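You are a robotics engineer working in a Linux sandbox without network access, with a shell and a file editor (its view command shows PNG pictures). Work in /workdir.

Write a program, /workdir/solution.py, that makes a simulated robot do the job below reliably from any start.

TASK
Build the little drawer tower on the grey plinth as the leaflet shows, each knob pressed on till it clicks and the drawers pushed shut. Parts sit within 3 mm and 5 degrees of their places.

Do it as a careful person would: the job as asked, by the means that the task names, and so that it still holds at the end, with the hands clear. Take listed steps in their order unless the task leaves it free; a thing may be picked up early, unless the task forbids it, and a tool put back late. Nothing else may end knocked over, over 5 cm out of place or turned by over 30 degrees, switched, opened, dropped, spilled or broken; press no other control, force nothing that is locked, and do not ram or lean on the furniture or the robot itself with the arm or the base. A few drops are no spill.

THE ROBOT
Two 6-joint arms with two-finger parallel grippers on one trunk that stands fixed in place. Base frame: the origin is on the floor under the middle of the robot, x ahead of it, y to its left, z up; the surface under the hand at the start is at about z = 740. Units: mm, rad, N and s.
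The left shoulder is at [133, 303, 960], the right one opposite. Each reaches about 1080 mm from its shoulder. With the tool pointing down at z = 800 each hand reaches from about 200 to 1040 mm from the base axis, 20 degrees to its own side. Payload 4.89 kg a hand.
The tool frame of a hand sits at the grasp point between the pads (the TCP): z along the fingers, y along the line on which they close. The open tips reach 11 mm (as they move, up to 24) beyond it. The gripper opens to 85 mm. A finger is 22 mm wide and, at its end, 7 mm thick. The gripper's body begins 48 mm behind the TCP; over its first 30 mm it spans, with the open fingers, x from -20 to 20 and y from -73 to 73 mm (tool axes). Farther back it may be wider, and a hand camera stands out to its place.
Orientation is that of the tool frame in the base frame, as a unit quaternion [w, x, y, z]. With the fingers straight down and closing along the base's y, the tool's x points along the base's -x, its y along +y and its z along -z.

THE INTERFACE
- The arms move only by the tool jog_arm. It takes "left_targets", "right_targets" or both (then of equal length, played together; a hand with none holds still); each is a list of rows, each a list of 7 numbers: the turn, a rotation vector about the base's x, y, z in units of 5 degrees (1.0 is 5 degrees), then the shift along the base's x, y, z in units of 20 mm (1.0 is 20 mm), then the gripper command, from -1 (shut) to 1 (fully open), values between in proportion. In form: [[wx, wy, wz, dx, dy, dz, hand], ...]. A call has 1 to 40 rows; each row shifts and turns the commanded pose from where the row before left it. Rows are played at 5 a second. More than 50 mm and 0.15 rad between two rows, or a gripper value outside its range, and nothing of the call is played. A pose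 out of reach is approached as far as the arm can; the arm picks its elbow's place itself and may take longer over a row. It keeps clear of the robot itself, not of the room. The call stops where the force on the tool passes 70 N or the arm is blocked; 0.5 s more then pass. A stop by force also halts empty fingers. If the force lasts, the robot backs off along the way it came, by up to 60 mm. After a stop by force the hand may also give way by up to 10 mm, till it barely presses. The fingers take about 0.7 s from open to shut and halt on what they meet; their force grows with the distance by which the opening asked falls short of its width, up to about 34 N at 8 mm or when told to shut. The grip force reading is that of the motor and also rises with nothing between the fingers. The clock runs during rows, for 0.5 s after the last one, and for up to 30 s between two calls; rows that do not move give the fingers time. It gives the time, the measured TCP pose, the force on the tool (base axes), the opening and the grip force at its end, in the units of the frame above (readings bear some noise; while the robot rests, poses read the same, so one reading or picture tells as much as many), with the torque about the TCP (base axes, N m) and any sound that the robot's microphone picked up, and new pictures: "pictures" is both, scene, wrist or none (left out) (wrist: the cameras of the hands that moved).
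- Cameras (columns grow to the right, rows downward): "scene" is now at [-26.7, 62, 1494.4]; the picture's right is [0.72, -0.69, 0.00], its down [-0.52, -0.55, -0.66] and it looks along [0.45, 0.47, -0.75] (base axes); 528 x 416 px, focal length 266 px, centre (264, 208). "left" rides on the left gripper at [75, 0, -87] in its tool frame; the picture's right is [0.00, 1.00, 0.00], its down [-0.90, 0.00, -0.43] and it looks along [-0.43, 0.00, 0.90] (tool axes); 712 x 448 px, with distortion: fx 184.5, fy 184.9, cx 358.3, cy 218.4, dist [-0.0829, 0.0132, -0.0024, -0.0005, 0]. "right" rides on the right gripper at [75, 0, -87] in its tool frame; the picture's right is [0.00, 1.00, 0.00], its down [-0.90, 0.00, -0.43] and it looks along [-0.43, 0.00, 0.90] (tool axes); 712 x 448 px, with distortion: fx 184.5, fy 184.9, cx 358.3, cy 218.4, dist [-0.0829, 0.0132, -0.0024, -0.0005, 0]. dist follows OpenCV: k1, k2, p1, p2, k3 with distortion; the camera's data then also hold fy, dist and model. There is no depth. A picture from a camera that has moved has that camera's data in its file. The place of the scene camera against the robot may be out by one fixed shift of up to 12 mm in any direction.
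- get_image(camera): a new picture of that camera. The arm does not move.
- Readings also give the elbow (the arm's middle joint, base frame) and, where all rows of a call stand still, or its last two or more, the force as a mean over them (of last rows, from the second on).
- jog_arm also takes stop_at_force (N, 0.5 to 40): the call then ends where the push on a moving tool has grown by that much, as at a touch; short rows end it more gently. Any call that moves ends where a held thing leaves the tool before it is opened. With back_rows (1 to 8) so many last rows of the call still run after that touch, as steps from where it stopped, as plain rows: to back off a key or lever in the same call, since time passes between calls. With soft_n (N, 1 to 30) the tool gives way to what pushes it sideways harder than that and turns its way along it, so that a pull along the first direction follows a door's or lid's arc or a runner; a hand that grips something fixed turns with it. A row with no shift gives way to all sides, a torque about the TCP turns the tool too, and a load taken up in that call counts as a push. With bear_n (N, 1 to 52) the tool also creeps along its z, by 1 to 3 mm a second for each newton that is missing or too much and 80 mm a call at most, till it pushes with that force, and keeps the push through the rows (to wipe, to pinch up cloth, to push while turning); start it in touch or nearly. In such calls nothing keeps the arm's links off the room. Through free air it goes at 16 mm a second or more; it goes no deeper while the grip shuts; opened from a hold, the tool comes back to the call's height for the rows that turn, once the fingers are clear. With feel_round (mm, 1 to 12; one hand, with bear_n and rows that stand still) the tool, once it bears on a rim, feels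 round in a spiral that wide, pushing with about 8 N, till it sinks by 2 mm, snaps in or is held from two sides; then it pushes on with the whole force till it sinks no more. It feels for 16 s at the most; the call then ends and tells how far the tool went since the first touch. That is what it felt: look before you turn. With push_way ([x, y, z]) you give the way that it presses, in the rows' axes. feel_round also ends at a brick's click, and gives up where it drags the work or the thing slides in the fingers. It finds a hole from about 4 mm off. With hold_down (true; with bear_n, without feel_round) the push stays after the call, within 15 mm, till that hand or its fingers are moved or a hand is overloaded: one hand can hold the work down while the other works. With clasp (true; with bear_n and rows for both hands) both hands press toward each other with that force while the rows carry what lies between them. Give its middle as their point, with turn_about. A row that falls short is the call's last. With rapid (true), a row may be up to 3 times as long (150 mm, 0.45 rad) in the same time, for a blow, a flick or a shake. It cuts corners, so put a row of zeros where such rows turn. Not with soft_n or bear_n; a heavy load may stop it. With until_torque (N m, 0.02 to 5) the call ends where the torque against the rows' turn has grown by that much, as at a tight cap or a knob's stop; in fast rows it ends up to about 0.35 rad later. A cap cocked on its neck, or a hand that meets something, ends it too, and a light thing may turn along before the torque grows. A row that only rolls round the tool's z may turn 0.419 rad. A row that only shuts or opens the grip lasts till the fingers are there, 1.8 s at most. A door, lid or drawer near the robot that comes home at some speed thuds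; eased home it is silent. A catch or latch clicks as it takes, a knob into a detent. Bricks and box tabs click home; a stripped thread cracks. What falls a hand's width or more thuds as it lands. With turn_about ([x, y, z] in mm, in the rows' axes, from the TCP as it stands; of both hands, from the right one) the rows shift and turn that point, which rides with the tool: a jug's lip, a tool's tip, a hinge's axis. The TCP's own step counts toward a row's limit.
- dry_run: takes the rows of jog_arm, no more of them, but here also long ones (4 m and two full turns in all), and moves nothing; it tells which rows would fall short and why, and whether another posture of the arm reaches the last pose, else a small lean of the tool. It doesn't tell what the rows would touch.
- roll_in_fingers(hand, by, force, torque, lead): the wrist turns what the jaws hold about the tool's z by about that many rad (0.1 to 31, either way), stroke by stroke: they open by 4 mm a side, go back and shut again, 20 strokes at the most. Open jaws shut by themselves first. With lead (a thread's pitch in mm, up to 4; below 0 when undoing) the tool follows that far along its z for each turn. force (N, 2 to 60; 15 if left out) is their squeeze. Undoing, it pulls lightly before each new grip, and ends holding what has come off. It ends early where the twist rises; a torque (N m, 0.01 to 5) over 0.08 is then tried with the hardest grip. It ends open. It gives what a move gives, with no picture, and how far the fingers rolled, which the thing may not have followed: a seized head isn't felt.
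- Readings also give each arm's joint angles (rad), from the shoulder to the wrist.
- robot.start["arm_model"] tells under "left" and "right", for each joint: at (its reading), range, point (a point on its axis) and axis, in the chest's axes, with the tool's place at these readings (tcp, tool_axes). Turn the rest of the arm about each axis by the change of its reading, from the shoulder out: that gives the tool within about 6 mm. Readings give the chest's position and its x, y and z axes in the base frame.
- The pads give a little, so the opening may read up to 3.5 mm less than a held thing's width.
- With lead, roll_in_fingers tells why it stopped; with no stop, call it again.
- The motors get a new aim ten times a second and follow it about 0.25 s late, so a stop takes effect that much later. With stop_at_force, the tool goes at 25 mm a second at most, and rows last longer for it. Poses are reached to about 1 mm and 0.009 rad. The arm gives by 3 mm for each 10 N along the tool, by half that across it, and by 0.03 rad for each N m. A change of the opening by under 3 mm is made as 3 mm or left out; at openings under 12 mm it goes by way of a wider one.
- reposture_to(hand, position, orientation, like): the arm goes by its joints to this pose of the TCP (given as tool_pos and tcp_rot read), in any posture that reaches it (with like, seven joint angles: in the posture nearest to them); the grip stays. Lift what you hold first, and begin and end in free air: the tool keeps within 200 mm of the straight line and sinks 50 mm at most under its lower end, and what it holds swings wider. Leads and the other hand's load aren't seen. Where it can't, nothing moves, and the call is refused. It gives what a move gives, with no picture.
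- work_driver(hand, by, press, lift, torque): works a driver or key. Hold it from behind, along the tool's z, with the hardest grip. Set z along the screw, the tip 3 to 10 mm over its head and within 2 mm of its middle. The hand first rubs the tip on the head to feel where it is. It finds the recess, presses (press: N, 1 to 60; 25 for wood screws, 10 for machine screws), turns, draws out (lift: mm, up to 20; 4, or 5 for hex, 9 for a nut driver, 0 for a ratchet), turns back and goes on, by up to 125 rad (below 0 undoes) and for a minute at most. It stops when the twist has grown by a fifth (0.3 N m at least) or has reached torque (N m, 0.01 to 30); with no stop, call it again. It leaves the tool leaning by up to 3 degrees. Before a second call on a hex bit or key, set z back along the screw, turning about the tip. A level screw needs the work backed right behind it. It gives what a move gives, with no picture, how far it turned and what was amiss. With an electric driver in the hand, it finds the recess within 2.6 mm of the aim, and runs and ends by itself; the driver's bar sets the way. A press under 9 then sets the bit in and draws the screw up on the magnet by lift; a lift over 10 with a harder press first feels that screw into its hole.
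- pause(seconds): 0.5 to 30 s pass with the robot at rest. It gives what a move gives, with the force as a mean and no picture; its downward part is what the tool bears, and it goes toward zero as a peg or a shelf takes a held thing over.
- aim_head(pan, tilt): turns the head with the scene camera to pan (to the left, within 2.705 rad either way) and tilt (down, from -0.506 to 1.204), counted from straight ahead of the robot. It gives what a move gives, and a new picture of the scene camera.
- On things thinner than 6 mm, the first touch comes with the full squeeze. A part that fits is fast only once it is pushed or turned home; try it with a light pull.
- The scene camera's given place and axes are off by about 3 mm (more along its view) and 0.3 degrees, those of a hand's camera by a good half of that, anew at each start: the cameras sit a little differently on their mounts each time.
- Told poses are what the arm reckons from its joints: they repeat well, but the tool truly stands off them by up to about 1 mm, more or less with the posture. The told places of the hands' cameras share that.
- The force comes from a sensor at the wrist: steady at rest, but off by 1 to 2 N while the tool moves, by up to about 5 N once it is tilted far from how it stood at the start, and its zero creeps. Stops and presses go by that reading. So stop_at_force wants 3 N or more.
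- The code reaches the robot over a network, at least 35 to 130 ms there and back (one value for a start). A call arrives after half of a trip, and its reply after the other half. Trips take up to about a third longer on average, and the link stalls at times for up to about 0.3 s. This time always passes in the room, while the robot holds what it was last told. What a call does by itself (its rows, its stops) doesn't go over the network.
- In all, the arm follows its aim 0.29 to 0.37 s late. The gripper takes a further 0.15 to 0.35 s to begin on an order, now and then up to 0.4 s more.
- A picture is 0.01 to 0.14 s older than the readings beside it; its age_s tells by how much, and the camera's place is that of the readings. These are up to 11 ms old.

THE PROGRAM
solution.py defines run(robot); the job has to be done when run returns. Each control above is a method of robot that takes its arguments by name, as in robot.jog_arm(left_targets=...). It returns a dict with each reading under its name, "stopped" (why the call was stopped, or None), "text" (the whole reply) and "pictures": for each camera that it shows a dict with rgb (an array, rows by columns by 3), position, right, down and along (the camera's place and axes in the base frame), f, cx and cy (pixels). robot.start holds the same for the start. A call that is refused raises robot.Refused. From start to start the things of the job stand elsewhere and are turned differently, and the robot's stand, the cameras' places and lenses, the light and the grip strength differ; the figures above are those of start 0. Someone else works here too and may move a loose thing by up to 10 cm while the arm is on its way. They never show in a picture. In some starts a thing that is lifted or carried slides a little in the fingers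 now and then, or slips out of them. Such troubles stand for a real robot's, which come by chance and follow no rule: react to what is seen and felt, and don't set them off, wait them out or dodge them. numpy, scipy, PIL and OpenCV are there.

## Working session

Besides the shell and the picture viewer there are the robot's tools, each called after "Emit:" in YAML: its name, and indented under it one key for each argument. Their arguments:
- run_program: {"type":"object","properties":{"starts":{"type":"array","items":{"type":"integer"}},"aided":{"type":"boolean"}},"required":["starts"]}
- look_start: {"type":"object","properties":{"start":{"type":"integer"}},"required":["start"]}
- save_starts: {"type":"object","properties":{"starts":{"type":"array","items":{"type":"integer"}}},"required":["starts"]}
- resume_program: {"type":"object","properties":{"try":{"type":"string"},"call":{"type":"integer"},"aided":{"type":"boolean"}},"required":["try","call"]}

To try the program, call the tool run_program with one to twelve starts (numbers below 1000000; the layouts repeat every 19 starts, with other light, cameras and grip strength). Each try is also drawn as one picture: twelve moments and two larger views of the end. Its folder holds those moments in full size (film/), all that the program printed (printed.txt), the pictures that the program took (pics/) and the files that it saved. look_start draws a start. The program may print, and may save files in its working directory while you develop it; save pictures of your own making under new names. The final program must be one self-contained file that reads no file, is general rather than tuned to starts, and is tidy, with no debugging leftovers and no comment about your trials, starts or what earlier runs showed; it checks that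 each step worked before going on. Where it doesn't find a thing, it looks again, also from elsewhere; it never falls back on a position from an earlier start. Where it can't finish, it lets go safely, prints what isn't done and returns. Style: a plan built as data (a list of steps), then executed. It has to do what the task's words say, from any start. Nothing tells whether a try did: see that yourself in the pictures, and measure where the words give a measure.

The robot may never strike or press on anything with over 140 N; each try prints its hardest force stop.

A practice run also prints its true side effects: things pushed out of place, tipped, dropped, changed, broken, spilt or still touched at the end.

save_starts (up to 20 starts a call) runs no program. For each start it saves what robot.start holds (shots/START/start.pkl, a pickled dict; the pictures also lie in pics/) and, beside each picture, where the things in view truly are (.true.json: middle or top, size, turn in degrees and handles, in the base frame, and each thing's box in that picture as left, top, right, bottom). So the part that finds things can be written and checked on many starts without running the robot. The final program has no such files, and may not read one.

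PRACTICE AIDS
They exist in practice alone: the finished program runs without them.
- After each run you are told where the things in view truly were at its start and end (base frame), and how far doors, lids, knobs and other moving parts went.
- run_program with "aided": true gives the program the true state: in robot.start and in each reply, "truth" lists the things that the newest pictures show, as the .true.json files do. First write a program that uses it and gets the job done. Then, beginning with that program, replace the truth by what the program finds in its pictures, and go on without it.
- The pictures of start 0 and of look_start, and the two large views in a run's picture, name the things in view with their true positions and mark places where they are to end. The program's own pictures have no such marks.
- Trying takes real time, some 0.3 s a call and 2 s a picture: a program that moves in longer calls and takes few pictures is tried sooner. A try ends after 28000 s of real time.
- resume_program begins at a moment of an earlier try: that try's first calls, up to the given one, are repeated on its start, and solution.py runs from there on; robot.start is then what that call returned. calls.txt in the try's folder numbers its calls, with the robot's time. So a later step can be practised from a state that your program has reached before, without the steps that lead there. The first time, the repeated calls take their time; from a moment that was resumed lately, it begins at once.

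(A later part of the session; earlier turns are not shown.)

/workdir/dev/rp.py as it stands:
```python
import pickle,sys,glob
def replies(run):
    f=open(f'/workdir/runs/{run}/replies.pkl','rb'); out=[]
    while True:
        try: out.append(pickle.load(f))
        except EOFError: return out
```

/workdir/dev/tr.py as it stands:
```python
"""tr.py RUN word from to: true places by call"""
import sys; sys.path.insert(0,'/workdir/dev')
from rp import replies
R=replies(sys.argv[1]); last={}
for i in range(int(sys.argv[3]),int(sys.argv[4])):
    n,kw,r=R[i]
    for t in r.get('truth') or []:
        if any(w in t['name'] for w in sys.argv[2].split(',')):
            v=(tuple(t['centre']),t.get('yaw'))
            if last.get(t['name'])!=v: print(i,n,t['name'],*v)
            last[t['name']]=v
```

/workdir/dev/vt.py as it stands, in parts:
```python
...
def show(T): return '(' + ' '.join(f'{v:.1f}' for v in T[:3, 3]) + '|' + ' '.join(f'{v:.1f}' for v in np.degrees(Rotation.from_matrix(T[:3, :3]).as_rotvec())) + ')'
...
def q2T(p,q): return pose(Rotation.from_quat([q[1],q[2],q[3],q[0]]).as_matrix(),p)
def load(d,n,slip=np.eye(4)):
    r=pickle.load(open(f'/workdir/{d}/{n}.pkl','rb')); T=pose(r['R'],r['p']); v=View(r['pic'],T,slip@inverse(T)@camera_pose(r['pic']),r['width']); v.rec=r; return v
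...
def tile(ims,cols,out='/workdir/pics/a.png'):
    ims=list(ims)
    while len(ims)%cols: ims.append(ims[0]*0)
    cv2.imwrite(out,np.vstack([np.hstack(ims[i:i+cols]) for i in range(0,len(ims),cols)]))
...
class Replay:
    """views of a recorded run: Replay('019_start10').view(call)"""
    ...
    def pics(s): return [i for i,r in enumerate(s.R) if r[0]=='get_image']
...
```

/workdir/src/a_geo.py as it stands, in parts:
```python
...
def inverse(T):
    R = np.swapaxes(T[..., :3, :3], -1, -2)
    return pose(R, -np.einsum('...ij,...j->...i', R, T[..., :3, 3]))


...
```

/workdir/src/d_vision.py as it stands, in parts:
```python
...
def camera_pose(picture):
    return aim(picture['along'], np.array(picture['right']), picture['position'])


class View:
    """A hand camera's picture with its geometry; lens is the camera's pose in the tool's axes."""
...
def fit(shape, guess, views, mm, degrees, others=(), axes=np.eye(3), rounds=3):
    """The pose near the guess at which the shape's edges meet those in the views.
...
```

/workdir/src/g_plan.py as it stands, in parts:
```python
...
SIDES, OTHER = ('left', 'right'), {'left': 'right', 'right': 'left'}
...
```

View /workdir/pics/a.png

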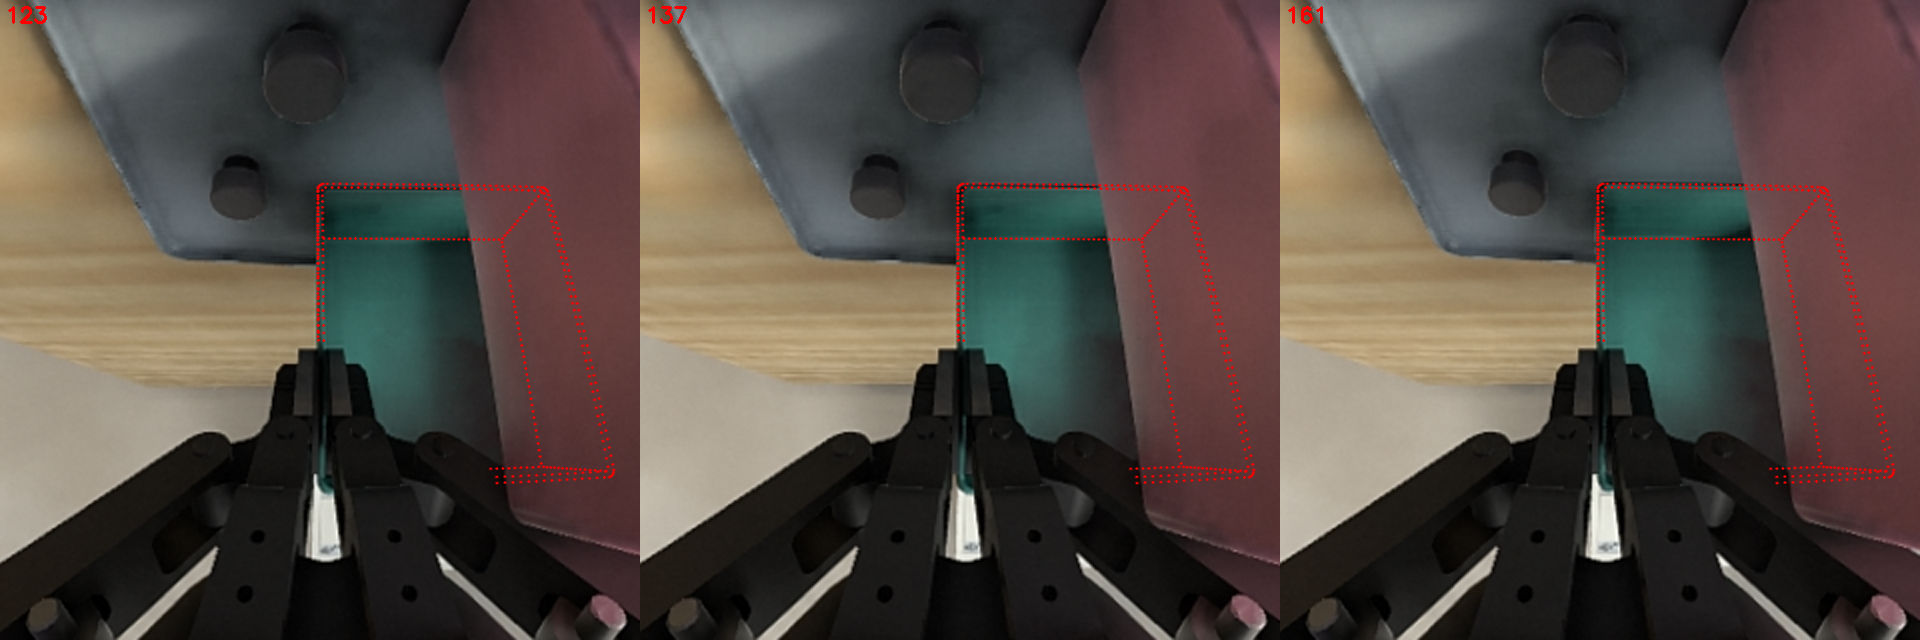

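```bash
cd /workdir && sed -n 191,268p runs/022_start30/log.txt | cut -c1-190; sed -n 308,330p runs/022_start30/log.txt | cut -c1-190
```

```text
STEP slide in purple drawer 2 top # 222
  take purple drawer right 1.31 grip (46.9 25.9 42.3|-110.4 110.4 29.6) # 222
   sharpen purple drawer 0.64 78 change (-1.1 1.6 -2.8|-0.2 0.2 -0.1) [true off [-1.2  3.1  0.1] yaw -0.1]
   width 2.9 at (0.3 -0.0 -0.4|-0.1 -0.1 0.0)
   in hand purple drawer 0.64 [0.63, 0.64] 56 off (-0.1 -0.9 1.1|0.1 -0.0 -0.0) w 2.9
   in hand purple drawer 0.66 [0.64, 0.64] 56 off (-0.1 -0.9 1.2|0.2 0.1 -0.1) w 2.9
   vantage -0.58 [  0. 110.  90.   0.] # 231
   in hand purple drawer 0.55 [0.57, 0.56] 56 off (-0.0 -1.2 1.4|-0.2 -0.0 0.0) w 2.9
   tower 0.61 0.62 174 change (-0.3 0.2 0.6|0.1 0.0 -0.1)  [true off [-0.3  0.5  1.5] yaw -0.2]
   in hand purple drawer 0.55 [0.59, 0.57] 56 off (-0.1 -0.5 1.1|-0.1 0.0 -0.0) w 2.9
   tower 0.49 0.54 19 change (0.6 -0.8 0.2|-0.1 -0.1 -1.2) (-1.4 -16.0 -0.2|-0.2 -0.1 0.6) [true off [-1.2  0.9  1.7] yaw -1.4]
SETBACK 236 the tower is not where it was
   vantage -0.54 [  0. 110.  90.   0.] # 236
   in hand purple drawer 0.60 [0.6, 0.6] 56 off (-0.1 -1.3 1.5|-0.2 0.0 -0.0) w 2.9
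   tower 0.63 0.62 176 change (0.2 -0.9 0.5|-0.2 -0.1 -0.5)  [true off [-0.9  1.2  2. ] yaw -0.7]
   in hand purple drawer 0.53 [0.59, 0.57] 56 off (-0.0 -0.5 1.1|-0.2 0.0 -0.0) w 2.9
   tower 0.39 0.52 17 change (-1.5 -0.2 0.3|0.0 0.1 -0.3) (-4.3 -1.9 -0.7|0.1 0.0 2.6) [true off [0.3 2.1 2.3] yaw -1.0]
   before -1.8891811502237488
   ready (0.5 14.0 -0.1|-0.2 0.0 0.1)
      #243 stopped in row 7 (right hand): force's l | 
SETBACK 244 the purple drawer did not go into its place
   vantage -0.58 [  0. 110.  90.   0.] # 244
   in hand purple drawer 0.58 [0.6, 0.6] 56 off (-0.1 -1.3 1.5|-0.2 -0.0 0.0) w 2.9
   tower 0.64 0.64 177 change (0.2 0.9 -0.3|-0.2 0.0 0.4)  [true off [-0.6  0.3  1.7] yaw -0.3]
   SLID 0.53 0.58 (0.4 0.0 -2.4|0.0 -0.7 -0.0)
   in hand purple drawer 0.58 [0.6, 0.58] 56 off (0.0 0.0 -0.0|-0.0 0.0 0.0) w 2.9
   tower 0.44 0.50 13 change (-3.1 -0.4 0.5|0.2 0.0 -1.3) (-11.9 0.6 0.3|0.2 0.0 -1.0) [true off [1.8 2.2 2.3] yaw -1.6]
   before 0.5866868056730254
   ready (-0.5 14.3 -0.3|-0.2 0.1 -0.1)
      #251 stopped in row 5 (right hand): force's l | 
SETBACK 252 the purple drawer did not go into its place
   vantage -0.53 [  0. 110.  90.   0.] # 252
   in hand purple drawer 0.57 [0.61, 0.61] 56 off (-0.0 -0.1 -0.1|-0.1 0.0 -0.0) w 2.9
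   tower 0.62 0.62 175 change (-0.4 0.2 0.5|0.1 0.1 -0.1)  [true off [-0.2  0.3  2.2] yaw -0.4]
   in hand purple drawer 0.57 [0.59, 0.58] 56 off (-0.0 0.0 -0.1|-0.0 -0.0 0.0) w 2.9
   tower 0.51 0.53 22 change (0.1 -1.7 -0.7|0.2 -0.1 0.3)  [true off [-1.2  1.8  1.5] yaw -0.1]
   before -1.7337750029766426
   ready (-0.5 13.8 0.5|0.0 0.1 0.0)
   in hand purple drawer 0.57 [0.62, 0.61] 56 off (-0.0 -0.0 -0.1|-0.3 -0.0 -0.0) w 2.9
   tower 0.75 0.75 45 change (0.7 -2.0 0.2|-0.0 0.0 -0.4)  [true off [-1.8  1.6  2.4] yaw -0.8]
   in 1.2 (0.1 -51.2 0.3|-0.1 -0.0 0.3) [ 0.5  1.7 -1.6]
   tower 0.64 0.64 120 change (-0.6 2.5 -1.7|0.4 -0.0 0.6)  [true off [-0.1 -0.2  0.7] yaw -0.2]
   check purple drawer 0.67 57 (0.5 -2.2 1.2|-0.1 -0.7 -0.2) [0.24 0.22 0.29]
   colour 0.99
STEP push shut purple drawer 2 purple drawer # 264
   pushed 1.5 [-2.9  5.4 -0.3]
   vantage -0.75 [ 55. 110.  45.   0.] # 267
   tower 0.60 0.61 264 change (0.3 -0.3 -0.4|-0.2 -0.2 0.1)  [true off [-0.5 -0.1  0.3] yaw -0.1]
   check purple drawer 0.71 33 (-0.9 -0.6 -0.3|0.4 0.1 0.0) [0.3  0.12 0.05]
STEP press on knob 1 0 pink drawer # 269
  take knob 1 left 0.63 grip (-9.4 0.0 27.5|166.3 0.0 68.9) # 271
   sharpen knob 1 0.79 8 change (0.7 -0.5 2.3|1.4 1.0 -0.1) [true off [-0.2 -0.1  0. ] yaw -34.0]
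   width 0.0 at (-0.1 -0.4 -0.0|-0.2 0.1 0.1)
SETBACK 278 the fingers did not get hold of the knob 1
   still there? knob 2 0.68 (-0.3 -0.1 0.1|0.2 0.4 0.0)
   still there? knob 3 0.65 (0.4 -0.2 0.1|0.2 0.2 -0.0)
   found knob 1 0.65 [615. -95. 751.] [0. 0. 1.]
  refound knob 1 (615.5 -95.3 742.9|0.2 -0.2 -0.1) [true off [-0.6 -1.3 -1.1] yaw -2.1]
  take knob 1 left 0.56 grip (-9.4 0.0 27.5|166.3 0.0 68.9) # 284
   sharpen knob 1 0.80 8 change (0.0 0.4 1.1|-0.2 0.2 0.0) [true off [-0.5 -0.9  0. ] yaw -2.1]
   width 20.9 at (-0.8 -0.1 -0.1|0.3 0.2 -0.4)
   in hand knob 1 0.85 [0.85, 0.86] 6 off (0.3 -0.0 0.0|0.0 0.0 0.0) w 20.9
   in hand knob 1 0.81 [0.82, 0.82] 6 off (0.2 -0.0 0.0|0.0 0.0 0.0) w 20.9
   vantage -0.65 [110.  55.   0. -20.] # 292
   in hand knob 1 0.77 [0.77, 0.78] 6 off (0.1 -0.0 0.0|-0.0 -0.0 0.0) w 20.9
   tower 0.61 0.64 174 change (-0.6 1.5 0.4|0.1 0.2 0.2)  [true off [ 0.8 -1.2  0.6] yaw 0.1]
      #299 stopped in row 9 (right hand): force's l | 
   hold (1.1 0.4 1.3|0.3 -1.0 0.1) [-4.9  0.8 32.6]
   in hand knob 1 0.74 [0.74, 0.75] 6 off (0.0 -0.0 0.0|0.0 -0.0 -0.0) w 20.9
   tower 0.84 0.86 52 change (-0.3 -0.4 -0.3|-0.1 -0.0 -0.4)  [true off [ 0.9 -0.6  0.3] yaw -0.3]
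   check pink drawer 0.87 9 (0.0 -0.2 0.1|-0.0 -0.1 0.0) [0.44 0.37 0.28]
   ready (0.0 -0.0 10.9|0.1 -0.1 0.1)
      #305 stopped in row 14 (left hand): force's l | heard: snap
   pressed (0.1 -0.4 0.5|0.3 -0.4 0.3) [-3.2  1.7 -1. ] True
   tower 0.84 0.84 116 change (-0.6 -0.0 -0.1|-0.1 -0.0 0.1)  [true off [ 0.3 -0.3  0.3] yaw -0.3]
   check knob 1 0.69 8 (0.1 -0.7 0.1|0.2 0.2 -0.0) [0.89 1.03 0.52]
   colour 0.95
STEP press on knob 2 1 teal drawer # 310
STEP push shut teal drawer 1 teal drawer # 364
   vantage -0.66 [110.  55.   0. -20.] # 366
   tower 0.55 0.55 235 change (-0.3 0.2 -0.1|-0.1 -0.0 -0.2)  [true off [ 0.8 -0.3  0.3] yaw -0.3]
   check teal drawer 0.93 21 (1.0 -3.2 0.4|-0.5 0.0 0.3) [0.4  0.14 0.05]
SETBACK 368 the teal drawer is not shut
      #370 stopped in row 17 (left hand): force's l | 
   pushed 2.3 [-1.9  0.5 -0.9]
   vantage -0.64 [110.  55.   0. -20.] # 371
   tower 0.56 0.56 234 change (0.2 0.7 -0.1|-0.0 -0.0 -0.3)  [true off [ 1.  -1.   0.2] yaw -0.6]
   check teal drawer 0.85 21 (0.1 -2.3 0.4|-0.4 -0.0 -0.0) [0.43 0.15 0.05]
STEP push shut pink drawer 0 pink drawer # 373
   vantage -0.63 [110.  55.   0. -20.] # 373
   tower 0.59 0.60 152 change (0.3 -0.3 0.2|0.0 -0.1 0.5)  [true off [ 0.6 -0.9  0.4] yaw -0.1]
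   check pink drawer 0.85 21 (0.2 -2.4 0.2|-0.2 0.1 -0.1) [0.42 0.14 0.05]
STEP push shut purple drawer 2 purple drawer # 375
   vantage -0.77 [ 0. 55. 90.  0.] # 375
   tower 0.64 0.64 250 change (-0.2 -0.1 0.2|0.0 0.1 -0.1)  [true off [ 0.7 -0.7  0.6] yaw -0.2]
   check purple drawer 0.74 27 (-0.1 0.3 0.0|-0.0 0.2 -0.1) [0.21 0.27 0.05]
calls 379 cpu 175
```

```bash
cd /workdir && grep -n -B12 -A22 "stopped on its way" runs/022_start27/log.txt | cut -c1-200 | head -60; python dev/tr.py 022_start27 drawer,plinth 120 160
```

```text
102-   in hand teal drawer 0.61 [0.61, 0.61] 36 off (0.3 -0.4 0.0|0.0 -0.0 0.1) w 40.8
103-   in hand teal drawer 0.57 [0.56, 0.56] 36 off (0.5 -0.2 0.1|-0.0 0.0 0.2) w 40.8
104-      #123 stopped in row 12 (right hand): force's  | 
105-  take teal drawer left 0.96 grip (46.9 25.9 42.3|-110.4 -110.4 -29.6) # 127
106-   sharpen teal drawer 0.65 75 change (-1.4 -0.1 1.7|-0.2 0.2 -0.1) [true off [-1.7  0.6  0.5] yaw -0.1]
107-   width 2.9 at (-0.2 0.3 0.0|0.0 -0.1 0.0)
108-   in hand teal drawer 0.59 [0.6, 0.53] 62 off (0.1 0.0 -0.7|0.1 0.0 -0.1) w 2.9
109-   in hand teal drawer 0.57 [0.57, 0.55] 62 off (0.0 -0.3 -0.8|0.1 0.0 -0.1) w 2.9
110-   vantage -0.67 [-110.   55.    0.   20.] # 135
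111-   SLID 0.63 0.71 (-0.7 0.1 2.6|-0.0 0.1 -0.0)
112-   in hand teal drawer 0.71 [0.71, 0.7] 61 off (-0.0 0.0 0.0|-0.0 -0.0 -0.0) w 2.9
113-   tower 0.57 0.57 184 change (-0.2 -0.7 0.0|-0.1 0.1 -0.0)  [true off [-1.2 -0.5  0.1] yaw 179.1]
114:SETBACK 139 the left hand was stopped on its way
115-   find tower 0.52 0.57 (0.0 2.5 -0.7|0.4 -0.4 0.4) (-0.3 2.2 -0.6|0.5 0.5 -179.7)
116-   still there? pink drawer 0.63 (0.0 0.1 -2.0|0.2 -0.6 -0.1)
117-   still there? purple drawer 0.52 (-0.6 -0.7 -0.4|0.4 -0.3 -0.6)
118-   still there? knob 2 0.66 (0.3 0.4 0.4|0.3 -0.7 -0.0)
119-   still there? knob 3 0.64 (-0.1 0.2 0.3|-0.3 -0.4 -0.0)
120-  stopover None
121-SETBACK 149 there is no way to bring the teal drawer to the tower
122-   find tower 0.59 0.59 (-0.1 0.1 -0.5|-0.2 0.3 -0.2) (-0.1 0.2 -0.5|-0.1 0.3 -0.1)
123-  stopover None
124-SETBACK 157 there is no way to bring the teal drawer to the tower
125-   find tower 0.54 0.54 (0.6 0.5 -0.7|-0.0 0.1 -0.0) (0.6 0.5 -0.7|-0.0 0.1 -0.0)
126-  stopover None
127-SETBACK 165 there is no way to bring the teal drawer to the tower
128-   find tower 0.61 0.61 (-0.0 0.0 -0.5|0.0 0.1 -0.1) (-0.0 0.0 -0.5|0.0 0.1 -0.1)
129-  stopover None
130-SETBACK 173 there is no way to bring the teal drawer to the tower
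131-   find tower 0.54 0.54 (-0.1 -0.2 -0.7|0.0 0.1 0.0) (-0.0 0.3 -0.7|-0.2 0.3 -179.9)
132-  stopover None
133-SETBACK 180 there is no way to bring the teal drawer to the tower
134-   find tower 0.61 0.61 (0.4 0.2 -0.6|0.0 0.0 0.0) (0.6 -0.6 -0.9|-0.2 -0.0 0.1)
135-  stopover None
136-SETBACK 188 there is no way to bring the teal drawer to the tower
120 jog_arm grey plinth (854.0, -10.0, 748.0) 122.0
120 jog_arm little pink drawer (654.0, -110.0, 803.0) -135.0
120 jog_arm little teal drawer (734.0, 109.0, 838.0) 60.0
120 jog_arm little purple drawer (594.0, -50.0, 803.0) -135.0
120 jog_arm drawer knob (521.0, -214.0, 748.0) 24.0
120 jog_arm drawer knob (573.0, -193.0, 752.0) 154.0
120 jog_arm drawer tray (626.0, -138.0, 745.0) -135.0
122 jog_arm little teal drawer (734.0, 109.0, 829.0) 60.0
123 jog_arm little teal drawer (734.0, 109.0, 800.0) 60.0
124 jog_arm little teal drawer (734.0, 109.0, 799.0) 60.0
129 get_image drawer knob (530.0, -134.0, 752.0) 45.0
129 get_image drawer knob (521.0, -214.0, 748.0) 24.0
130 jog_arm drawer knob (530.0, -134.0, 752.0) 45.0
130 jog_arm drawer knob (521.0, -214.0, 748.0) 24.0
131 jog_arm drawer knob (530.0, -134.0, 752.0) 45.0
131 jog_arm drawer knob (521.0, -214.0, 748.0) 24.0
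132 jog_arm little teal drawer (734.0, 110.0, 800.0) 60.0
132 jog_arm drawer knob (530.0, -134.0, 752.0) 45.0
132 jog_arm drawer knob (521.0, -214.0, 748.0) 24.0
134 jog_arm little teal drawer (734.0, 110.0, 869.0) 60.0
136 jog_arm little teal drawer (708.0, 38.0, 820.0) -38.0
138 jog_arm little pink drawer (654.0, -109.0, 803.0) -135.0
138 jog_arm little teal drawer (740.0, -82.0, 870.0) -61.0
139 jog_arm little pink drawer (648.0, -104.0, 805.0) -135.0
139 jog_arm little teal drawer (729.0, -71.0, 874.0) -60.0
140 jog_arm little pink drawer (653.0, -109.0, 803.0) -134.0
140 jog_arm little teal drawer (477.0, 288.0, 1141.0) 5.0
140 jog_arm little purple drawer (594.0, -49.0, 803.0) -135.0
141 jog_arm little teal drawer (236.0, 772.0, 1097.0) 161.0
142 jog_arm little teal drawer (237.0, 771.0, 1105.0) 160.0
143 jog_arm drawer tray (625.0, -138.0, 745.0) -135.0
144 get_image drawer knob (530.0, -134.0, 752.0) 45.0
144 get_image drawer knob (521.0, -214.0, 748.0) 24.0
144 get_image drawer knob (573.0, -193.0, 752.0) 154.0
145 jog_arm drawer knob (530.0, -134.0, 752.0) 45.0
145 jog_arm drawer knob (521.0, -214.0, 748.0) 24.0
145 jog_arm drawer knob (573.0, -193.0, 752.0) 154.0
146 get_image drawer knob (530.0, -134.0, 752.0) 45.0
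146 get_image drawer knob (521.0, -214.0, 748.0) 24.0
146 get_image drawer knob (573.0, -193.0, 752.0) 154.0
147 jog_arm drawer knob (530.0, -134.0, 752.0) 45.0
147 jog_arm drawer knob (521.0, -214.0, 748.0) 24.0
147 jog_arm drawer knob (573.0, -193.0, 752.0) 154.0
148 get_image drawer knob (530.0, -134.0, 752.0) 45.0
148 get_image drawer knob (521.0, -214.0, 748.0) 24.0
148 get_image drawer knob (573.0, -193.0, 752.0) 154.0
149 jog_arm drawer knob (530.0, -134.0, 752.0) 45.0
149 jog_arm drawer knob (521.0, -214.0, 748.0) 24.0
149 jog_arm drawer knob (573.0, -193.0, 752.0) 154.0
150 jog_arm drawer knob (530.0, -134.0, 752.0) 45.0
150 jog_arm drawer knob (521.0, -214.0, 748.0) 24.0
150 jog_arm drawer knob (573.0, -193.0, 752.0) 154.0
151 jog_arm drawer knob (530.0, -134.0, 752.0) 45.0
151 jog_arm drawer knob (521.0, -214.0, 748.0) 24.0
151 jog_arm drawer knob (573.0, -193.0, 752.0) 154.0
154 get_image drawer knob (521.0, -214.0, 748.0) 24.0
154 get_image drawer knob (573.0, -193.0, 752.0) 154.0
155 jog_arm drawer knob (521.0, -214.0, 748.0) 24.0
155 jog_arm drawer knob (573.0, -193.0, 752.0) 154.0
159 get_image drawer knob (530.0, -134.0, 752.0) 45.0
159 get_image drawer knob (521.0, -214.0, 748.0) 24.0
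```

```bash
cd /workdir && grep -v "in hand" runs/022_start21/log.txt | cut -c1-200 | head -75; cat > dev/t17.py <<'E'
exec(open('/workdir/dev/vt.py').read())
for run in sorted(glob.glob('/workdir/runs/02[02]_*')):
    run=run.split('/')[-1]
    import rp
    with open(f'/workdir/runs/{run}/replies.pkl','rb') as f: st=pickle.load(f)[2]
    out=[]
    for side in SIDES:
        T=q2T(st[side+'_tool_pos'],st[side+'_tcp_rot']); pic=st['pictures'][side]
        v=View(pic,T,inverse(T)@camera_pose(pic),st[side+'_gripper_width'])
        f=fit(v.pads,T,[v],2.5,0.1,axes=T[:3,:3])
        g=cv2.cvtColor(v.rgb,cv2.COLOR_RGB2GRAY)
        out.append(f'{side} {f.support:.2f} {show(inverse(T)@f.pose)} mean {g.mean():.0f} sharp {np.percentile(np.abs(cv2.Laplacian(cv2.GaussianBlur(g,(0,0),0.8),cv2.CV_32F)),99):.1f} noise {np.median(np.abs(cv2.Laplacian(g,cv2.CV_32F))):.1f}')
    print(run,*out,sep=' | ')
E
python dev/t17.py
```

```text
   found pink drawer 0.61 [604.  22. 803.] [ 0.   -1.    0.01]
   found teal drawer 0.6 [ 714. -174.  801.] [ 0.01 -1.   -0.  ]
   found purple drawer 0.54 [543.  82. 802.] [ 0.01 -1.   -0.  ]
   found drawer tray 0.52 [575.  -9. 743.] [-0. -0.  1.]
   found frame tray 0.44 [968. 294. 743.] [-0.02 -0.    1.  ]
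   found plinth 0.65 [777.  70. 746.] [-0.02  0.    1.  ]
   found leaflet 0.67 [ 993. -158.  871.] [0.01 0.02 1.  ]
   found pink drawer 0.63 [605.  23. 805.] [-0.01 -1.    0.  ]
   found teal drawer 0.6 [ 716. -172.  801.] [ 0.02 -1.    0.  ]
   found purple drawer 0.55 [543.  82. 803.] [ 0.   -1.   -0.01]
   found knob 1 0.51 [ 580. -142.  751.] [0.01 0.   1.  ]
   found knob 2 0.47 [480.  -5. 750.] [ 0.01 -0.    1.  ]
   found teal drawer 0.67 [ 716. -174.  800.] [-0. -1.  0.]
   found purple drawer 0.62 [543.  81. 804.] [-0. -1.  0.]
   found pink drawer 0.62 [605.  23. 804.] [-0. -1.  0.]
   found knob 1 0.58 [607. -72. 750.] [0.01 0.   1.  ]
   found knob 2 0.54 [ 580. -142.  751.] [0.01 0.   1.  ]
   found knob 3 0.47 [481.  -6. 752.] [-0.  0.  1.]
   found plinth 0.67 [779.  72. 744.] [0.01 0.   1.  ]
   found frame 1 0.62 [960. 189. 771.] [0.01 0.   1.  ]
   found frame 2 0.61 [862. 306. 770.] [ 0.01 -0.01  1.  ]
   found frame 3 0.54 [978. 405. 771.] [-0.   -0.02  1.  ]
   found top 0.53 [1078.  289.  756.] [ 0.03 -0.02  1.  ]
   pink drawer [true off [ 1.1 -0.1  1.5] yaw 0.6]
   teal drawer [true off [-0.1 -1.9  0.7] yaw 0.5]
   purple drawer [true off [ 0.4 -0.9  1.5] yaw 0.6]
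   drawer tray [true off [-2.3 -2.9 -2. ] yaw -179.7]
   frame tray [true off [-0.7 -3.7 -2.4] yaw -179.9]
   leaflet [true off [-21.2  11.8  -1.9] yaw -0.4]
   knob 1 [true off [-0.3 -1.4 -1.6] yaw -124.0]
   knob 2 [true off [ 0.  -0.6 -1.1] yaw -73.0]
   knob 3 [true off [ 0.4 -1.4  0. ] yaw -46.0]
   frame 1 [true off [-1.1 -0.6  1.2] yaw 0.3]
   frame 2 [true off [-0.  -0.4  0.1] yaw 0.5]
   frame 3 [true off [0.3 0.2 1.4] yaw 0.4]
   top [true off [ 0.9 -0.5 -0.9] yaw -179.9]
STEP stack frame 1 0 plinth # 37
site (0.0 0.0 0.0|0.0 0.0 0.0) {'sites': np.int64(2), 'least': inf, 'parts': [('frame 1', inf), ('frame 2', 0.0), ('frame 3', 0.0), ('top', 0.0), ('teal drawer', inf), ('teal drawer', 0.8), ('pink dra
  take frame 1 left 0.24 grip (50.2 -24.6 45.9|127.3 127.3 0.0) # 37
   sharpen frame 1 0.70 100 change (-1.5 -0.1 0.4|-0.1 0.6 0.1) [true off [-0.2  0.3  1.6] yaw 0.4]
   width 2.9 at (-0.2 0.3 0.1|-0.0 -0.0 -0.0)
   vantage -0.28 [-110.    0.    0.   20.] # 46
   SLID 0.42 0.64 (1.4 -0.0 1.0|0.0 -4.6 0.1)
   tower 0.56 0.55 41 change (-0.5 -1.1 0.9|-0.3 0.5 0.3)  [true off [ 0.8  0.1 -3.3] yaw -179.9]
   hover (0.2 0.4 10.3|0.3 0.0 -0.1)
      #53 stopped in row 6 (left hand): force's li | 
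   seated (0.2 0.5 3.8|0.3 0.0 -0.1) [-1.1 -0.5  1.4]
SETBACK 54 the frame 1 did not go into its place
   vantage -0.32 [-110.    0.    0.    0.] # 54
   SLID 0.43 0.61 (0.8 0.0 0.4|-0.0 -1.9 -0.0)
   tower 0.69 0.70 29 change (-1.1 1.2 2.1|-0.1 -0.0 -0.3)  [true off [-0.9  0.2 -1.2] yaw 179.8]
   hover (-0.1 1.0 9.6|0.0 -0.1 0.1)
      #61 stopped in row 4 (left hand): force's li | 
   seated (-0.2 0.7 8.3|0.2 -0.1 0.1) [-0.1 -0.4  0.4]
SETBACK 62 the frame 1 did not go into its place
   vantage -0.17 [-55. -55.   0.   0.] # 62
   tower 0.61 0.61 35 change (-0.0 -0.7 1.6|0.1 -0.0 0.0)  [true off [-0.4 -0.3  0.4] yaw 179.9]
   hover (0.6 -0.8 10.3|0.1 -0.2 0.1)
      #69 stopped in row 8 (left hand): force's li | 
   seated (0.0 0.1 0.1|-0.0 0.2 -0.0) [ 0.3 -0.4  1.3]
   tower 0.69 0.69 108 change (0.0 -0.6 0.7|0.0 -0.0 -0.2)  [true off [0.  0.3 1.1] yaw 179.7]
   check frame 1 0.71 103 (0.4 -0.0 0.5|0.1 -0.4 -0.0) [0.09 0.08 0.23]
   colour 0.96
STEP stack frame 2 1 frame 1 # 72
  take frame 2 left 0.01 grip (50.2 0.4 45.9|127.3 127.3 0.0) # 72
   sharpen frame 2 0.71 101 change (-1.1 0.4 1.0|0.6 0.9 -0.3) [true off [0.6 0.  1.1] yaw 0.3]
   width 2.9 at (-0.6 0.3 0.4|-0.2 -0.1 0.3)
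   vantage -0.4 [-55. -55.   0.   0.] # 80
   SLID 0.35 0.58 (0.5 -0.0 6.0|0.0 -2.1 0.1)
   tower 0.71 0.71 84 change (-0.6 -0.0 -0.3|-0.0 0.1 0.1)  [true off [-0.4 -0.2  0.7] yaw 179.8]
   hover (0.2 -0.4 9.1|0.1 0.0 -0.1)
      #87 stopped in row 7 (left hand): force's li | 
   seated (0.1 0.0 -0.6|0.2 -0.0 -0.1) [-0.5 -0.9  0.6]
   tower 0.72 0.72 43 change (0.6 -0.4 -0.0|-0.1 -0.1 -0.3)  [true off [ 0.2 -0.   0.7] yaw 179.5]
   check frame 2 0.58 106 (-0.1 0.5 0.6|0.4 -0.4 0.1) [0.09 0.12 0.26]
020_start0 | left 0.80 (-0.7 0.6 2.2|0.0 -0.0 0.0) mean 125 sharp 26.1 noise 5.4 | right 0.78 (0.4 -0.4 0.4|0.1 -0.0 -0.0) mean 157 sharp 26.9 noise 2.4
020_start1 | left 0.77 (0.7 0.9 -2.5|0.1 0.0 -0.0) mean 120 sharp 31.9 noise 3.8 | right 0.81 (2.3 0.9 -1.5|0.0 -0.0 -0.0) mean 126 sharp 29.6 noise 4.5
020_start12 | left 0.76 (-0.0 -1.1 0.5|-0.1 -0.0 0.1) mean 141 sharp 20.7 noise 3.3 | right 0.81 (-2.4 -1.3 1.3|-0.1 0.0 0.1) mean 149 sharp 31.4 noise 2.4
020_start13 | left 0.77 (2.0 1.1 -0.4|0.1 -0.0 -0.1) mean 96 sharp 25.7 noise 4.6 | right 0.80 (0.9 -1.7 -2.1|0.0 -0.0 -0.0) mean 112 sharp 23.3 noise 3.3
020_start17 | left 0.80 (-1.2 -1.3 -0.6|0.0 -0.0 -0.0) mean 126 sharp 27.8 noise 2.8 | right 0.83 (-1.9 2.8 1.0|0.0 -0.0 -0.0) mean 118 sharp 23.7 noise 2.0
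020_start2 | left 0.78 (0.1 -2.0 0.9|-0.1 0.0 0.1) mean 121 sharp 30.5 noise 4.9 | right 0.84 (-0.3 1.2 -0.4|-0.0 -0.0 0.0) mean 124 sharp 31.8 noise 3.7
020_start3 | left 0.69 (2.2 0.8 -1.5|-0.1 -0.0 0.0) mean 108 sharp 16.3 noise 4.0 | right 0.80 (0.6 0.7 -2.3|-0.1 -0.0 0.0) mean 116 sharp 23.6 noise 2.6
020_start7 | left 0.81 (0.5 -1.7 -0.7|-0.0 -0.0 0.0) mean 138 sharp 35.9 noise 4.4 | right 0.78 (0.5 -0.3 -0.8|0.0 0.0 -0.0) mean 125 sharp 22.2 noise 2.4
022_start21 | left 0.72 (-0.4 -1.2 -0.6|0.0 0.0 0.0) mean 129 sharp 17.0 noise 5.0 | right 0.79 (-1.6 -0.1 -0.1|0.0 0.0 -0.0) mean 143 sharp 22.8 noise 3.0
022_start22 | left 0.79 (2.1 0.3 1.2|-0.0 0.0 0.0) mean 125 sharp 21.9 noise 5.3 | right 0.80 (1.1 -1.4 -3.3|-0.0 -0.0 0.1) mean 124 sharp 23.2 noise 4.8
022_start24 | left 0.78 (-2.6 0.2 2.8|0.0 -0.0 -0.0) mean 123 sharp 26.8 noise 1.9 | right 0.79 (1.9 -1.0 -1.6|0.0 -0.0 -0.0) mean 130 sharp 24.6 noise 5.3
022_start26 | left 0.83 (1.6 -0.4 -0.6|-0.1 -0.0 0.1) mean 133 sharp 39.1 noise 3.3 | right 0.81 (0.0 -1.8 -2.3|0.0 0.0 -0.0) mean 121 sharp 29.1 noise 3.0
022_start27 | left 0.80 (-0.1 0.5 -1.2|-0.0 0.0 0.1) mean 110 sharp 26.5 noise 2.1 | right 0.80 (1.9 -2.7 -0.9|0.0 -0.0 0.0) mean 111 sharp 20.9 noise 1.9
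022_start28 | left 0.76 (-0.6 1.2 -0.7|-0.1 -0.0 0.1) mean 117 sharp 19.2 noise 1.8 | right 0.79 (-0.5 3.1 0.0|-0.1 -0.0 0.1) mean 149 sharp 39.4 noise 2.8
022_start30 | left 0.79 (-0.1 0.8 0.7|0.0 0.0 0.0) mean 124 sharp 31.1 noise 2.3 | right 0.78 (-0.5 1.0 -0.7|-0.0 -0.0 0.0) mean 111 sharp 24.3 noise 1.7
022_start35 | left 0.77 (0.3 -0.4 -0.3|-0.0 -0.0 0.0) mean 132 sharp 22.2 noise 1.9 | right 0.79 (1.7 -0.7 1.8|-0.0 -0.0 -0.0) mean 135 sharp 29.0 noise 5.4
```

```bash
cd /workdir && grep -H "^   tower" runs/02[02]_*/log.txt | grep -E "\) \(" | sed 's/runs.//;s/.log.txt//' | cut -c1-190; echo; grep -h "^   tower" runs/022_*/log.txt | awk '{s=$4; b=(s<25)?0:(s<50)?1:(s<100)?2:3; n[b]++; t[b]+=$2; if($2<0.5) l[b]++} END{for(b=0;b<4;b++) print b,n[b],t[b]/n[b],l[b]}'
```

```text
022_start21:   tower 0.50 0.79 70 change (0.7 0.4 0.1|-0.1 -0.1 -0.3) (0.7 0.3 -0.0|0.0 -0.1 -0.1) [true off [-0.5  0.1  0.7] yaw 179.4]
022_start22:   tower 0.49 0.54 100 change (-1.2 2.3 -0.6|0.3 -0.0 0.9) (-1.8 2.6 -0.9|0.2 0.0 0.7) [true off [ 1.1  0.8 -0.5] yaw -0.3]
022_start24:   tower 0.52 0.56 13 change (-0.8 1.9 -0.4|-0.1 0.0 0.0) (0.6 2.3 -0.1|-0.1 0.0 2.5) [true off [-2.8  1.6 -1.2] yaw 180.0]
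022_start28:   tower 0.67 0.80 47 change (-1.4 1.1 -0.3|0.0 -0.1 0.1) (11.5 4.2 -0.1|0.0 -0.1 0.5) [true off [-0.8  1.6 -0.5] yaw -179.7]
022_start28:   tower 0.62 0.71 46 change (0.6 -0.1 -0.0|-0.1 -0.0 0.2) (-10.7 -0.2 -0.1|-0.1 0.0 0.4) [true off [9.7 5.8 4. ] yaw -89.7]
022_start30:   tower 0.49 0.54 19 change (0.6 -0.8 0.2|-0.1 -0.1 -1.2) (-1.4 -16.0 -0.2|-0.2 -0.1 0.6) [true off [-1.2  0.9  1.7] yaw -1.4]
022_start30:   tower 0.39 0.52 17 change (-1.5 -0.2 0.3|0.0 0.1 -0.3) (-4.3 -1.9 -0.7|0.1 0.0 2.6) [true off [0.3 2.1 2.3] yaw -1.0]
022_start30:   tower 0.44 0.50 13 change (-3.1 -0.4 0.5|0.2 0.0 -1.3) (-11.9 0.6 0.3|0.2 0.0 -1.0) [true off [1.8 2.2 2.3] yaw -1.6]
022_start35:   tower 0.42 0.49 18 change (1.3 -1.2 0.4|-0.2 0.1 -0.5) (2.4 -3.9 -0.1|-0.2 0.1 -1.8) [true off [ 1.3 -0.1  0.1] yaw 179.2]

0 16 0.545625 7
1 31 0.67 1
2 58 0.646724 3
3 130 0.620538 4
```

```bash
cd /workdir && grep -n "STEP push shut pink" -A40 runs/022_start24/log.txt | cut -c1-170 | head -64
```

```text
255:STEP push shut pink drawer 0 pink drawer # 280
256-      #282 stopped in row 8 (left hand): force's li | 
257-   pushed 43.7 [-2.8  1.9  3.9]
258-   vantage -0.31 [55. 55. 90.  0.] # 284
259-   tower 0.60 0.60 173 change (0.0 0.5 0.4|0.0 -0.1 -0.4)  [true off [-1.1  0.8 -0.7] yaw -179.7]
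260-   check pink drawer 0.67 49 (0.2 4.4 -0.2|0.2 -0.2 0.1) [0.18 0.14 0.05]
261-SETBACK 286 the pink drawer is not shut
262-      #288 stopped in row 8 (left hand): force's li | 
263-   pushed 45.4 [-3.4  2.2  3.1]
264-   vantage -0.29 [-55.   0.  90.   0.] # 289
265-   tower 0.54 0.54 97 change (0.1 -1.0 0.1|0.0 0.0 0.6)  [true off [-0.6 -0.1 -0.6] yaw -179.1]
266-   check pink drawer 0.67 50 (-0.7 7.3 -0.2|0.2 0.1 0.0) [0.15 0.25 0.05]
267-SETBACK 291 the pink drawer is not shut
268-      #293 stopped in row 8 (left hand): force's li | 
269-   pushed 44.3 [-3.8 -0.6  1.6]
270-   vantage -0.27 [ 0.  0. 90. 20.] # 294
271-   tower 0.65 0.65 100 change (-0.2 0.8 0.2|-0.0 0.1 -0.5)  [true off [-1.2  0.5 -0.4] yaw -179.7]
272-   check pink drawer 0.65 50 (0.4 5.6 -0.2|0.3 -0.2 -0.0) [0.19 0.23 0.05]
273-SETBACK 296 the pink drawer is not shut
274-      #298 stopped in row 9 (left hand): force's li | 
275-   pushed 40.4 [-4.   3.4  3. ]
276-   vantage -0.27 [110.  55.  90.   0.] # 299
277-   tower 0.62 0.62 201 change (-0.5 0.1 -0.7|-0.1 -0.1 0.1)  [true off [-1.7  0.3 -1.2] yaw -179.6]
278-   check pink drawer 0.68 46 (-0.4 4.0 -0.2|0.2 0.1 -0.0) [0.26 0.13 0.05]
279-SETBACK 301 the pink drawer is not shut
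280-      #303 stopped in row 9 (left hand): force's li | 
281-   pushed 42.9 [-3.3  0.2  1.4]
282-   vantage -0.24 [55. 55. 90.  0.] # 304
283-   tower 0.60 0.60 173 change (1.3 0.1 0.6|0.0 -0.0 -0.5)  [true off [-0.6  1.  -0.6] yaw 180.0]
284-   check pink drawer 0.65 47 (-0.0 6.6 -0.2|0.2 -0.1 0.0) [0.19 0.15 0.05]
285-SETBACK 306 the pink drawer is not shut
286-      #308 stopped in row 8 (left hand): force's li | 
287-   pushed 42.3 [-2.6 -0.2  0.2]
288-   vantage -0.28 [-110.   55.   90.    0.] # 309
289-   tower 0.60 0.59 127 change (-0.2 -0.5 0.3|-0.0 0.0 0.1)  [true off [-0.5  0.5 -0.2] yaw -179.9]
290-   check pink drawer 0.71 48 (0.4 6.5 -0.2|0.2 0.0 0.2) [0.12 0.19 0.05]
291-SETBACK 311 the pink drawer is not shut
292-      #313 stopped in row 9 (left hand): force's li | 
293-   pushed 38.2 [-3.4  1.   2.7]
294-   vantage -0.26 [-110.   55.   90.    0.] # 314
295-   tower 0.61 0.61 125 change (-0.2 -0.3 -0.3|-0.0 -0.0 0.2)  [true off [-0.6  0.1 -0.5] yaw -179.7]
--
462:STEP push shut pink drawer 0 pink drawer # 494
463-   vantage -0.64 [-110.   55.    0.   20.] # 494
464-   tower 0.53 0.52 156 change (0.3 -0.1 0.0|-0.2 -0.0 -0.5)  [true off [1.3 0.3 0.2] yaw 179.9]
465-   check pink drawer 0.77 21 (0.0 -3.7 0.4|-0.4 -0.0 0.1) [0.16 0.4  0.05]
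466-SETBACK 496 the pink drawer is not shut
467-      #498 stopped in row 17 (right hand): force's  | 
468-   pushed 3.2 [ 0.7 -3.6  1.3]
469-   vantage -0.63 [-110.   55.    0.   20.] # 499
470-   tower 0.55 0.50 150 change (-1.2 -0.8 0.3|0.2 0.3 0.7)  [true off [ 0.7 -1.   0.4] yaw -179.4]
471-   check pink drawer 0.82 22 (-1.3 -0.7 -0.0|0.0 -0.2 -0.2) [0.16 0.41 0.05]
472-STEP push shut purple drawer 2 purple drawer # 501
473-   vantage -0.73 [-55. 110.  45.   0.] # 501
474-   tower 0.58 0.55 248 change (0.8 2.3 -0.5|0.4 -0.1 -0.1)  [true off [ 0.4  1.4 -0. ] yaw -179.5]
475-   check purple drawer 0.71 30 (1.1 -0.7 0.4|-0.4 0.2 0.3) [0.15 0.21 0.05]
476-calls 505 cpu 290
```

```bash
cd /workdir && grep -n "STEP\|SETBACK" runs/022_start24/log.txt | cut -c1-110 | head -40; cat > dev/t18.py <<'E'
exec(open('/workdir/dev/vt.py').read())
r=Replay('022_start24')
for i in (281,282,283,287,288,289,292,293):
    n,kw,rep=r.R[i]
    if n=='jog_arm':
        T=q2T(rep['left_tool_pos'],rep['left_tcp_rot'])
        print(i,show(T),T[:3,2].round(2),T[:3,0].round(2),rep['left_contact_force'],rep['left_ft_torque'],np.round(rep['left_joint angles'],2),rep['left_gripper_width'])
for t in r.R[286][2]['truth']: print(t['name'],t['centre'],t.get('yaw'))
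ims=[cv2.cvtColor(r.R[i][2]['pictures'][r.R[i][1]['camera']]['rgb'],cv2.COLOR_RGB2BGR) for i in r.pics() if 278<i<297]
tile(ims[:4],2)
E
python dev/t18.py
```

```text
37:STEP stack frame 2 0 plinth # 35
54:STEP stack frame 1 1 frame 2 # 56
70:STEP stack frame 3 2 frame 1 # 74
86:STEP stack top 3 frame 3 # 92
90:SETBACK 99 the fingers did not get hold of the top
108:STEP slide in teal drawer 1 top # 123
129:STEP push shut teal drawer 1 teal drawer # 143
134:STEP slide in pink drawer 0 top # 148
137:SETBACK 151 the pink drawer is not where it was
148:SETBACK 157 there is no way to bring the pink drawer to the tower
159:SETBACK 176 the fingers did not get hold of the pink drawer
170:SETBACK 182 there is no way to bring the pink drawer to the tower
176:SETBACK 188 there is no way to bring the pink drawer to the tower
180:SETBACK 194 there is no way to bring the pink drawer to the tower
184:SETBACK 200 there is no way to bring the pink drawer to the tower
188:SETBACK 206 there is no way to bring the pink drawer to the tower
194:SETBACK 212 there is no way to bring the pink drawer to the tower
202:SETBACK 220 the pink drawer is not where it was
210:SETBACK 226 there is no way to bring the pink drawer to the tower
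219:SETBACK 239 the fingers did not get hold of the pink drawer
255:STEP push shut pink drawer 0 pink drawer # 280
261:SETBACK 286 the pink drawer is not shut
267:SETBACK 291 the pink drawer is not shut
273:SETBACK 296 the pink drawer is not shut
279:SETBACK 301 the pink drawer is not shut
285:SETBACK 306 the pink drawer is not shut
291:SETBACK 311 the pink drawer is not shut
297:SETBACK 316 the pink drawer is not shut
303:SETBACK 321 the pink drawer is not shut
309:SETBACK 326 the pink drawer is not shut
315:SETBACK 331 the pink drawer is not shut
321:SETBACK 336 the pink drawer is not shut
327:SETBACK 341 the pink drawer is not shut
333:STEP slide in purple drawer 2 top # 346
361:STEP push shut purple drawer 2 purple drawer # 381
367:STEP press on knob 1 0 pink drawer # 386
370:SETBACK 391 the knob 1 is not where it was
398:STEP press on knob 2 1 teal drawer # 425
418:STEP press on knob 3 2 purple drawer # 450
440:STEP push shut teal drawer 1 teal drawer # 476
281 (511.6 420.6 779.8|-129.5 93.6 72.7) [-0.57  0.5  -0.65] [ 0.09 -0.75 -0.65] [-2.1, 0.1, 0.7] [-0.01, -0.29, -0.16] [-0.02  0.64  0.    1.79  1.72  2.11  2.07] 36.0
282 (500.3 441.6 781.3|-129.3 93.2 73.0) [-0.57  0.5  -0.65] [ 0.09 -0.75 -0.66] [-2.8, 1.9, 3.9] [0.13, -0.2, -0.11] [-0.06  0.62  0.    1.84  1.76  2.13  2.04] 35.5
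283 (521.3 399.1 777.9|-129.5 93.5 72.8) [-0.57  0.5  -0.65] [ 0.09 -0.75 -0.65] [-3.0, 0.6, -0.1] [0.0, -0.3, -0.17] [0.01 0.67 0.   1.74 1.69 2.08 2.1 ] 36.0
287 (509.3 421.5 780.2|-129.1 93.7 72.8) [-0.57  0.5  -0.65] [ 0.09 -0.75 -0.65] [-2.9, 0.3, 0.1] [0.0, -0.31, -0.19] [-0.02  0.64  0.    1.8   1.73  2.11  2.07] 36.0
288 (500.1 440.1 781.5|-129.0 93.4 72.9) [-0.57  0.5  -0.65] [ 0.09 -0.75 -0.66] [-3.4, 2.2, 3.1] [0.01, -0.32, -0.11] [-0.06  0.62  0.    1.84  1.77  2.14  2.04] 35.5
289 (520.5 398.5 779.6|-128.7 94.3 72.1) [-0.56  0.51 -0.66] [ 0.08 -0.76 -0.65] [-2.8, 1.4, 0.8] [-0.14, -0.36, -0.09] [0.02 0.66 0.   1.75 1.7  2.09 2.09] 36.0
292 (511.1 421.7 779.7|-129.3 93.8 72.7) [-0.57  0.5  -0.65] [ 0.09 -0.75 -0.65] [-2.7, -0.1, 0.4] [0.01, -0.31, -0.2] [-0.03  0.64  0.    1.79  1.73  2.11  2.06] 36.0
293 (500.7 440.5 781.1|-129.4 93.8 72.5) [-0.57  0.5  -0.66] [ 0.09 -0.75 -0.65] [-3.8, -0.6, 1.6] [0.07, -0.33, -0.26] [-0.06  0.62  0.    1.84  1.77  2.13  2.03] 35.5
grey plinth [441.0, 548.0, 748.0] -153.0
tower frame [440.0, 548.0, 822.0] 27.0
little pink drawer [458.0, 513.0, 773.0] 28.0
tower frame [440.0, 548.0, 868.0] 27.0
little teal drawer [443.0, 546.0, 819.0] 27.0
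tower frame [440.0, 548.0, 776.0] 27.0
little purple drawer [261.0, 378.0, 764.0] -86.0
tower top [440.0, 548.0, 901.0] 27.0
drawer knob [380.0, 277.0, 752.0] 91.0
drawer knob [474.0, 291.0, 752.0] -64.0
drawer knob [539.0, 247.0, 753.0] 156.0
drawer tray [448.0, 344.0, 745.0] -89.0
leaflet [800.0, 594.0, 873.0] -82.0
frame tray [447.0, 852.0, 745.0] -92.0
```

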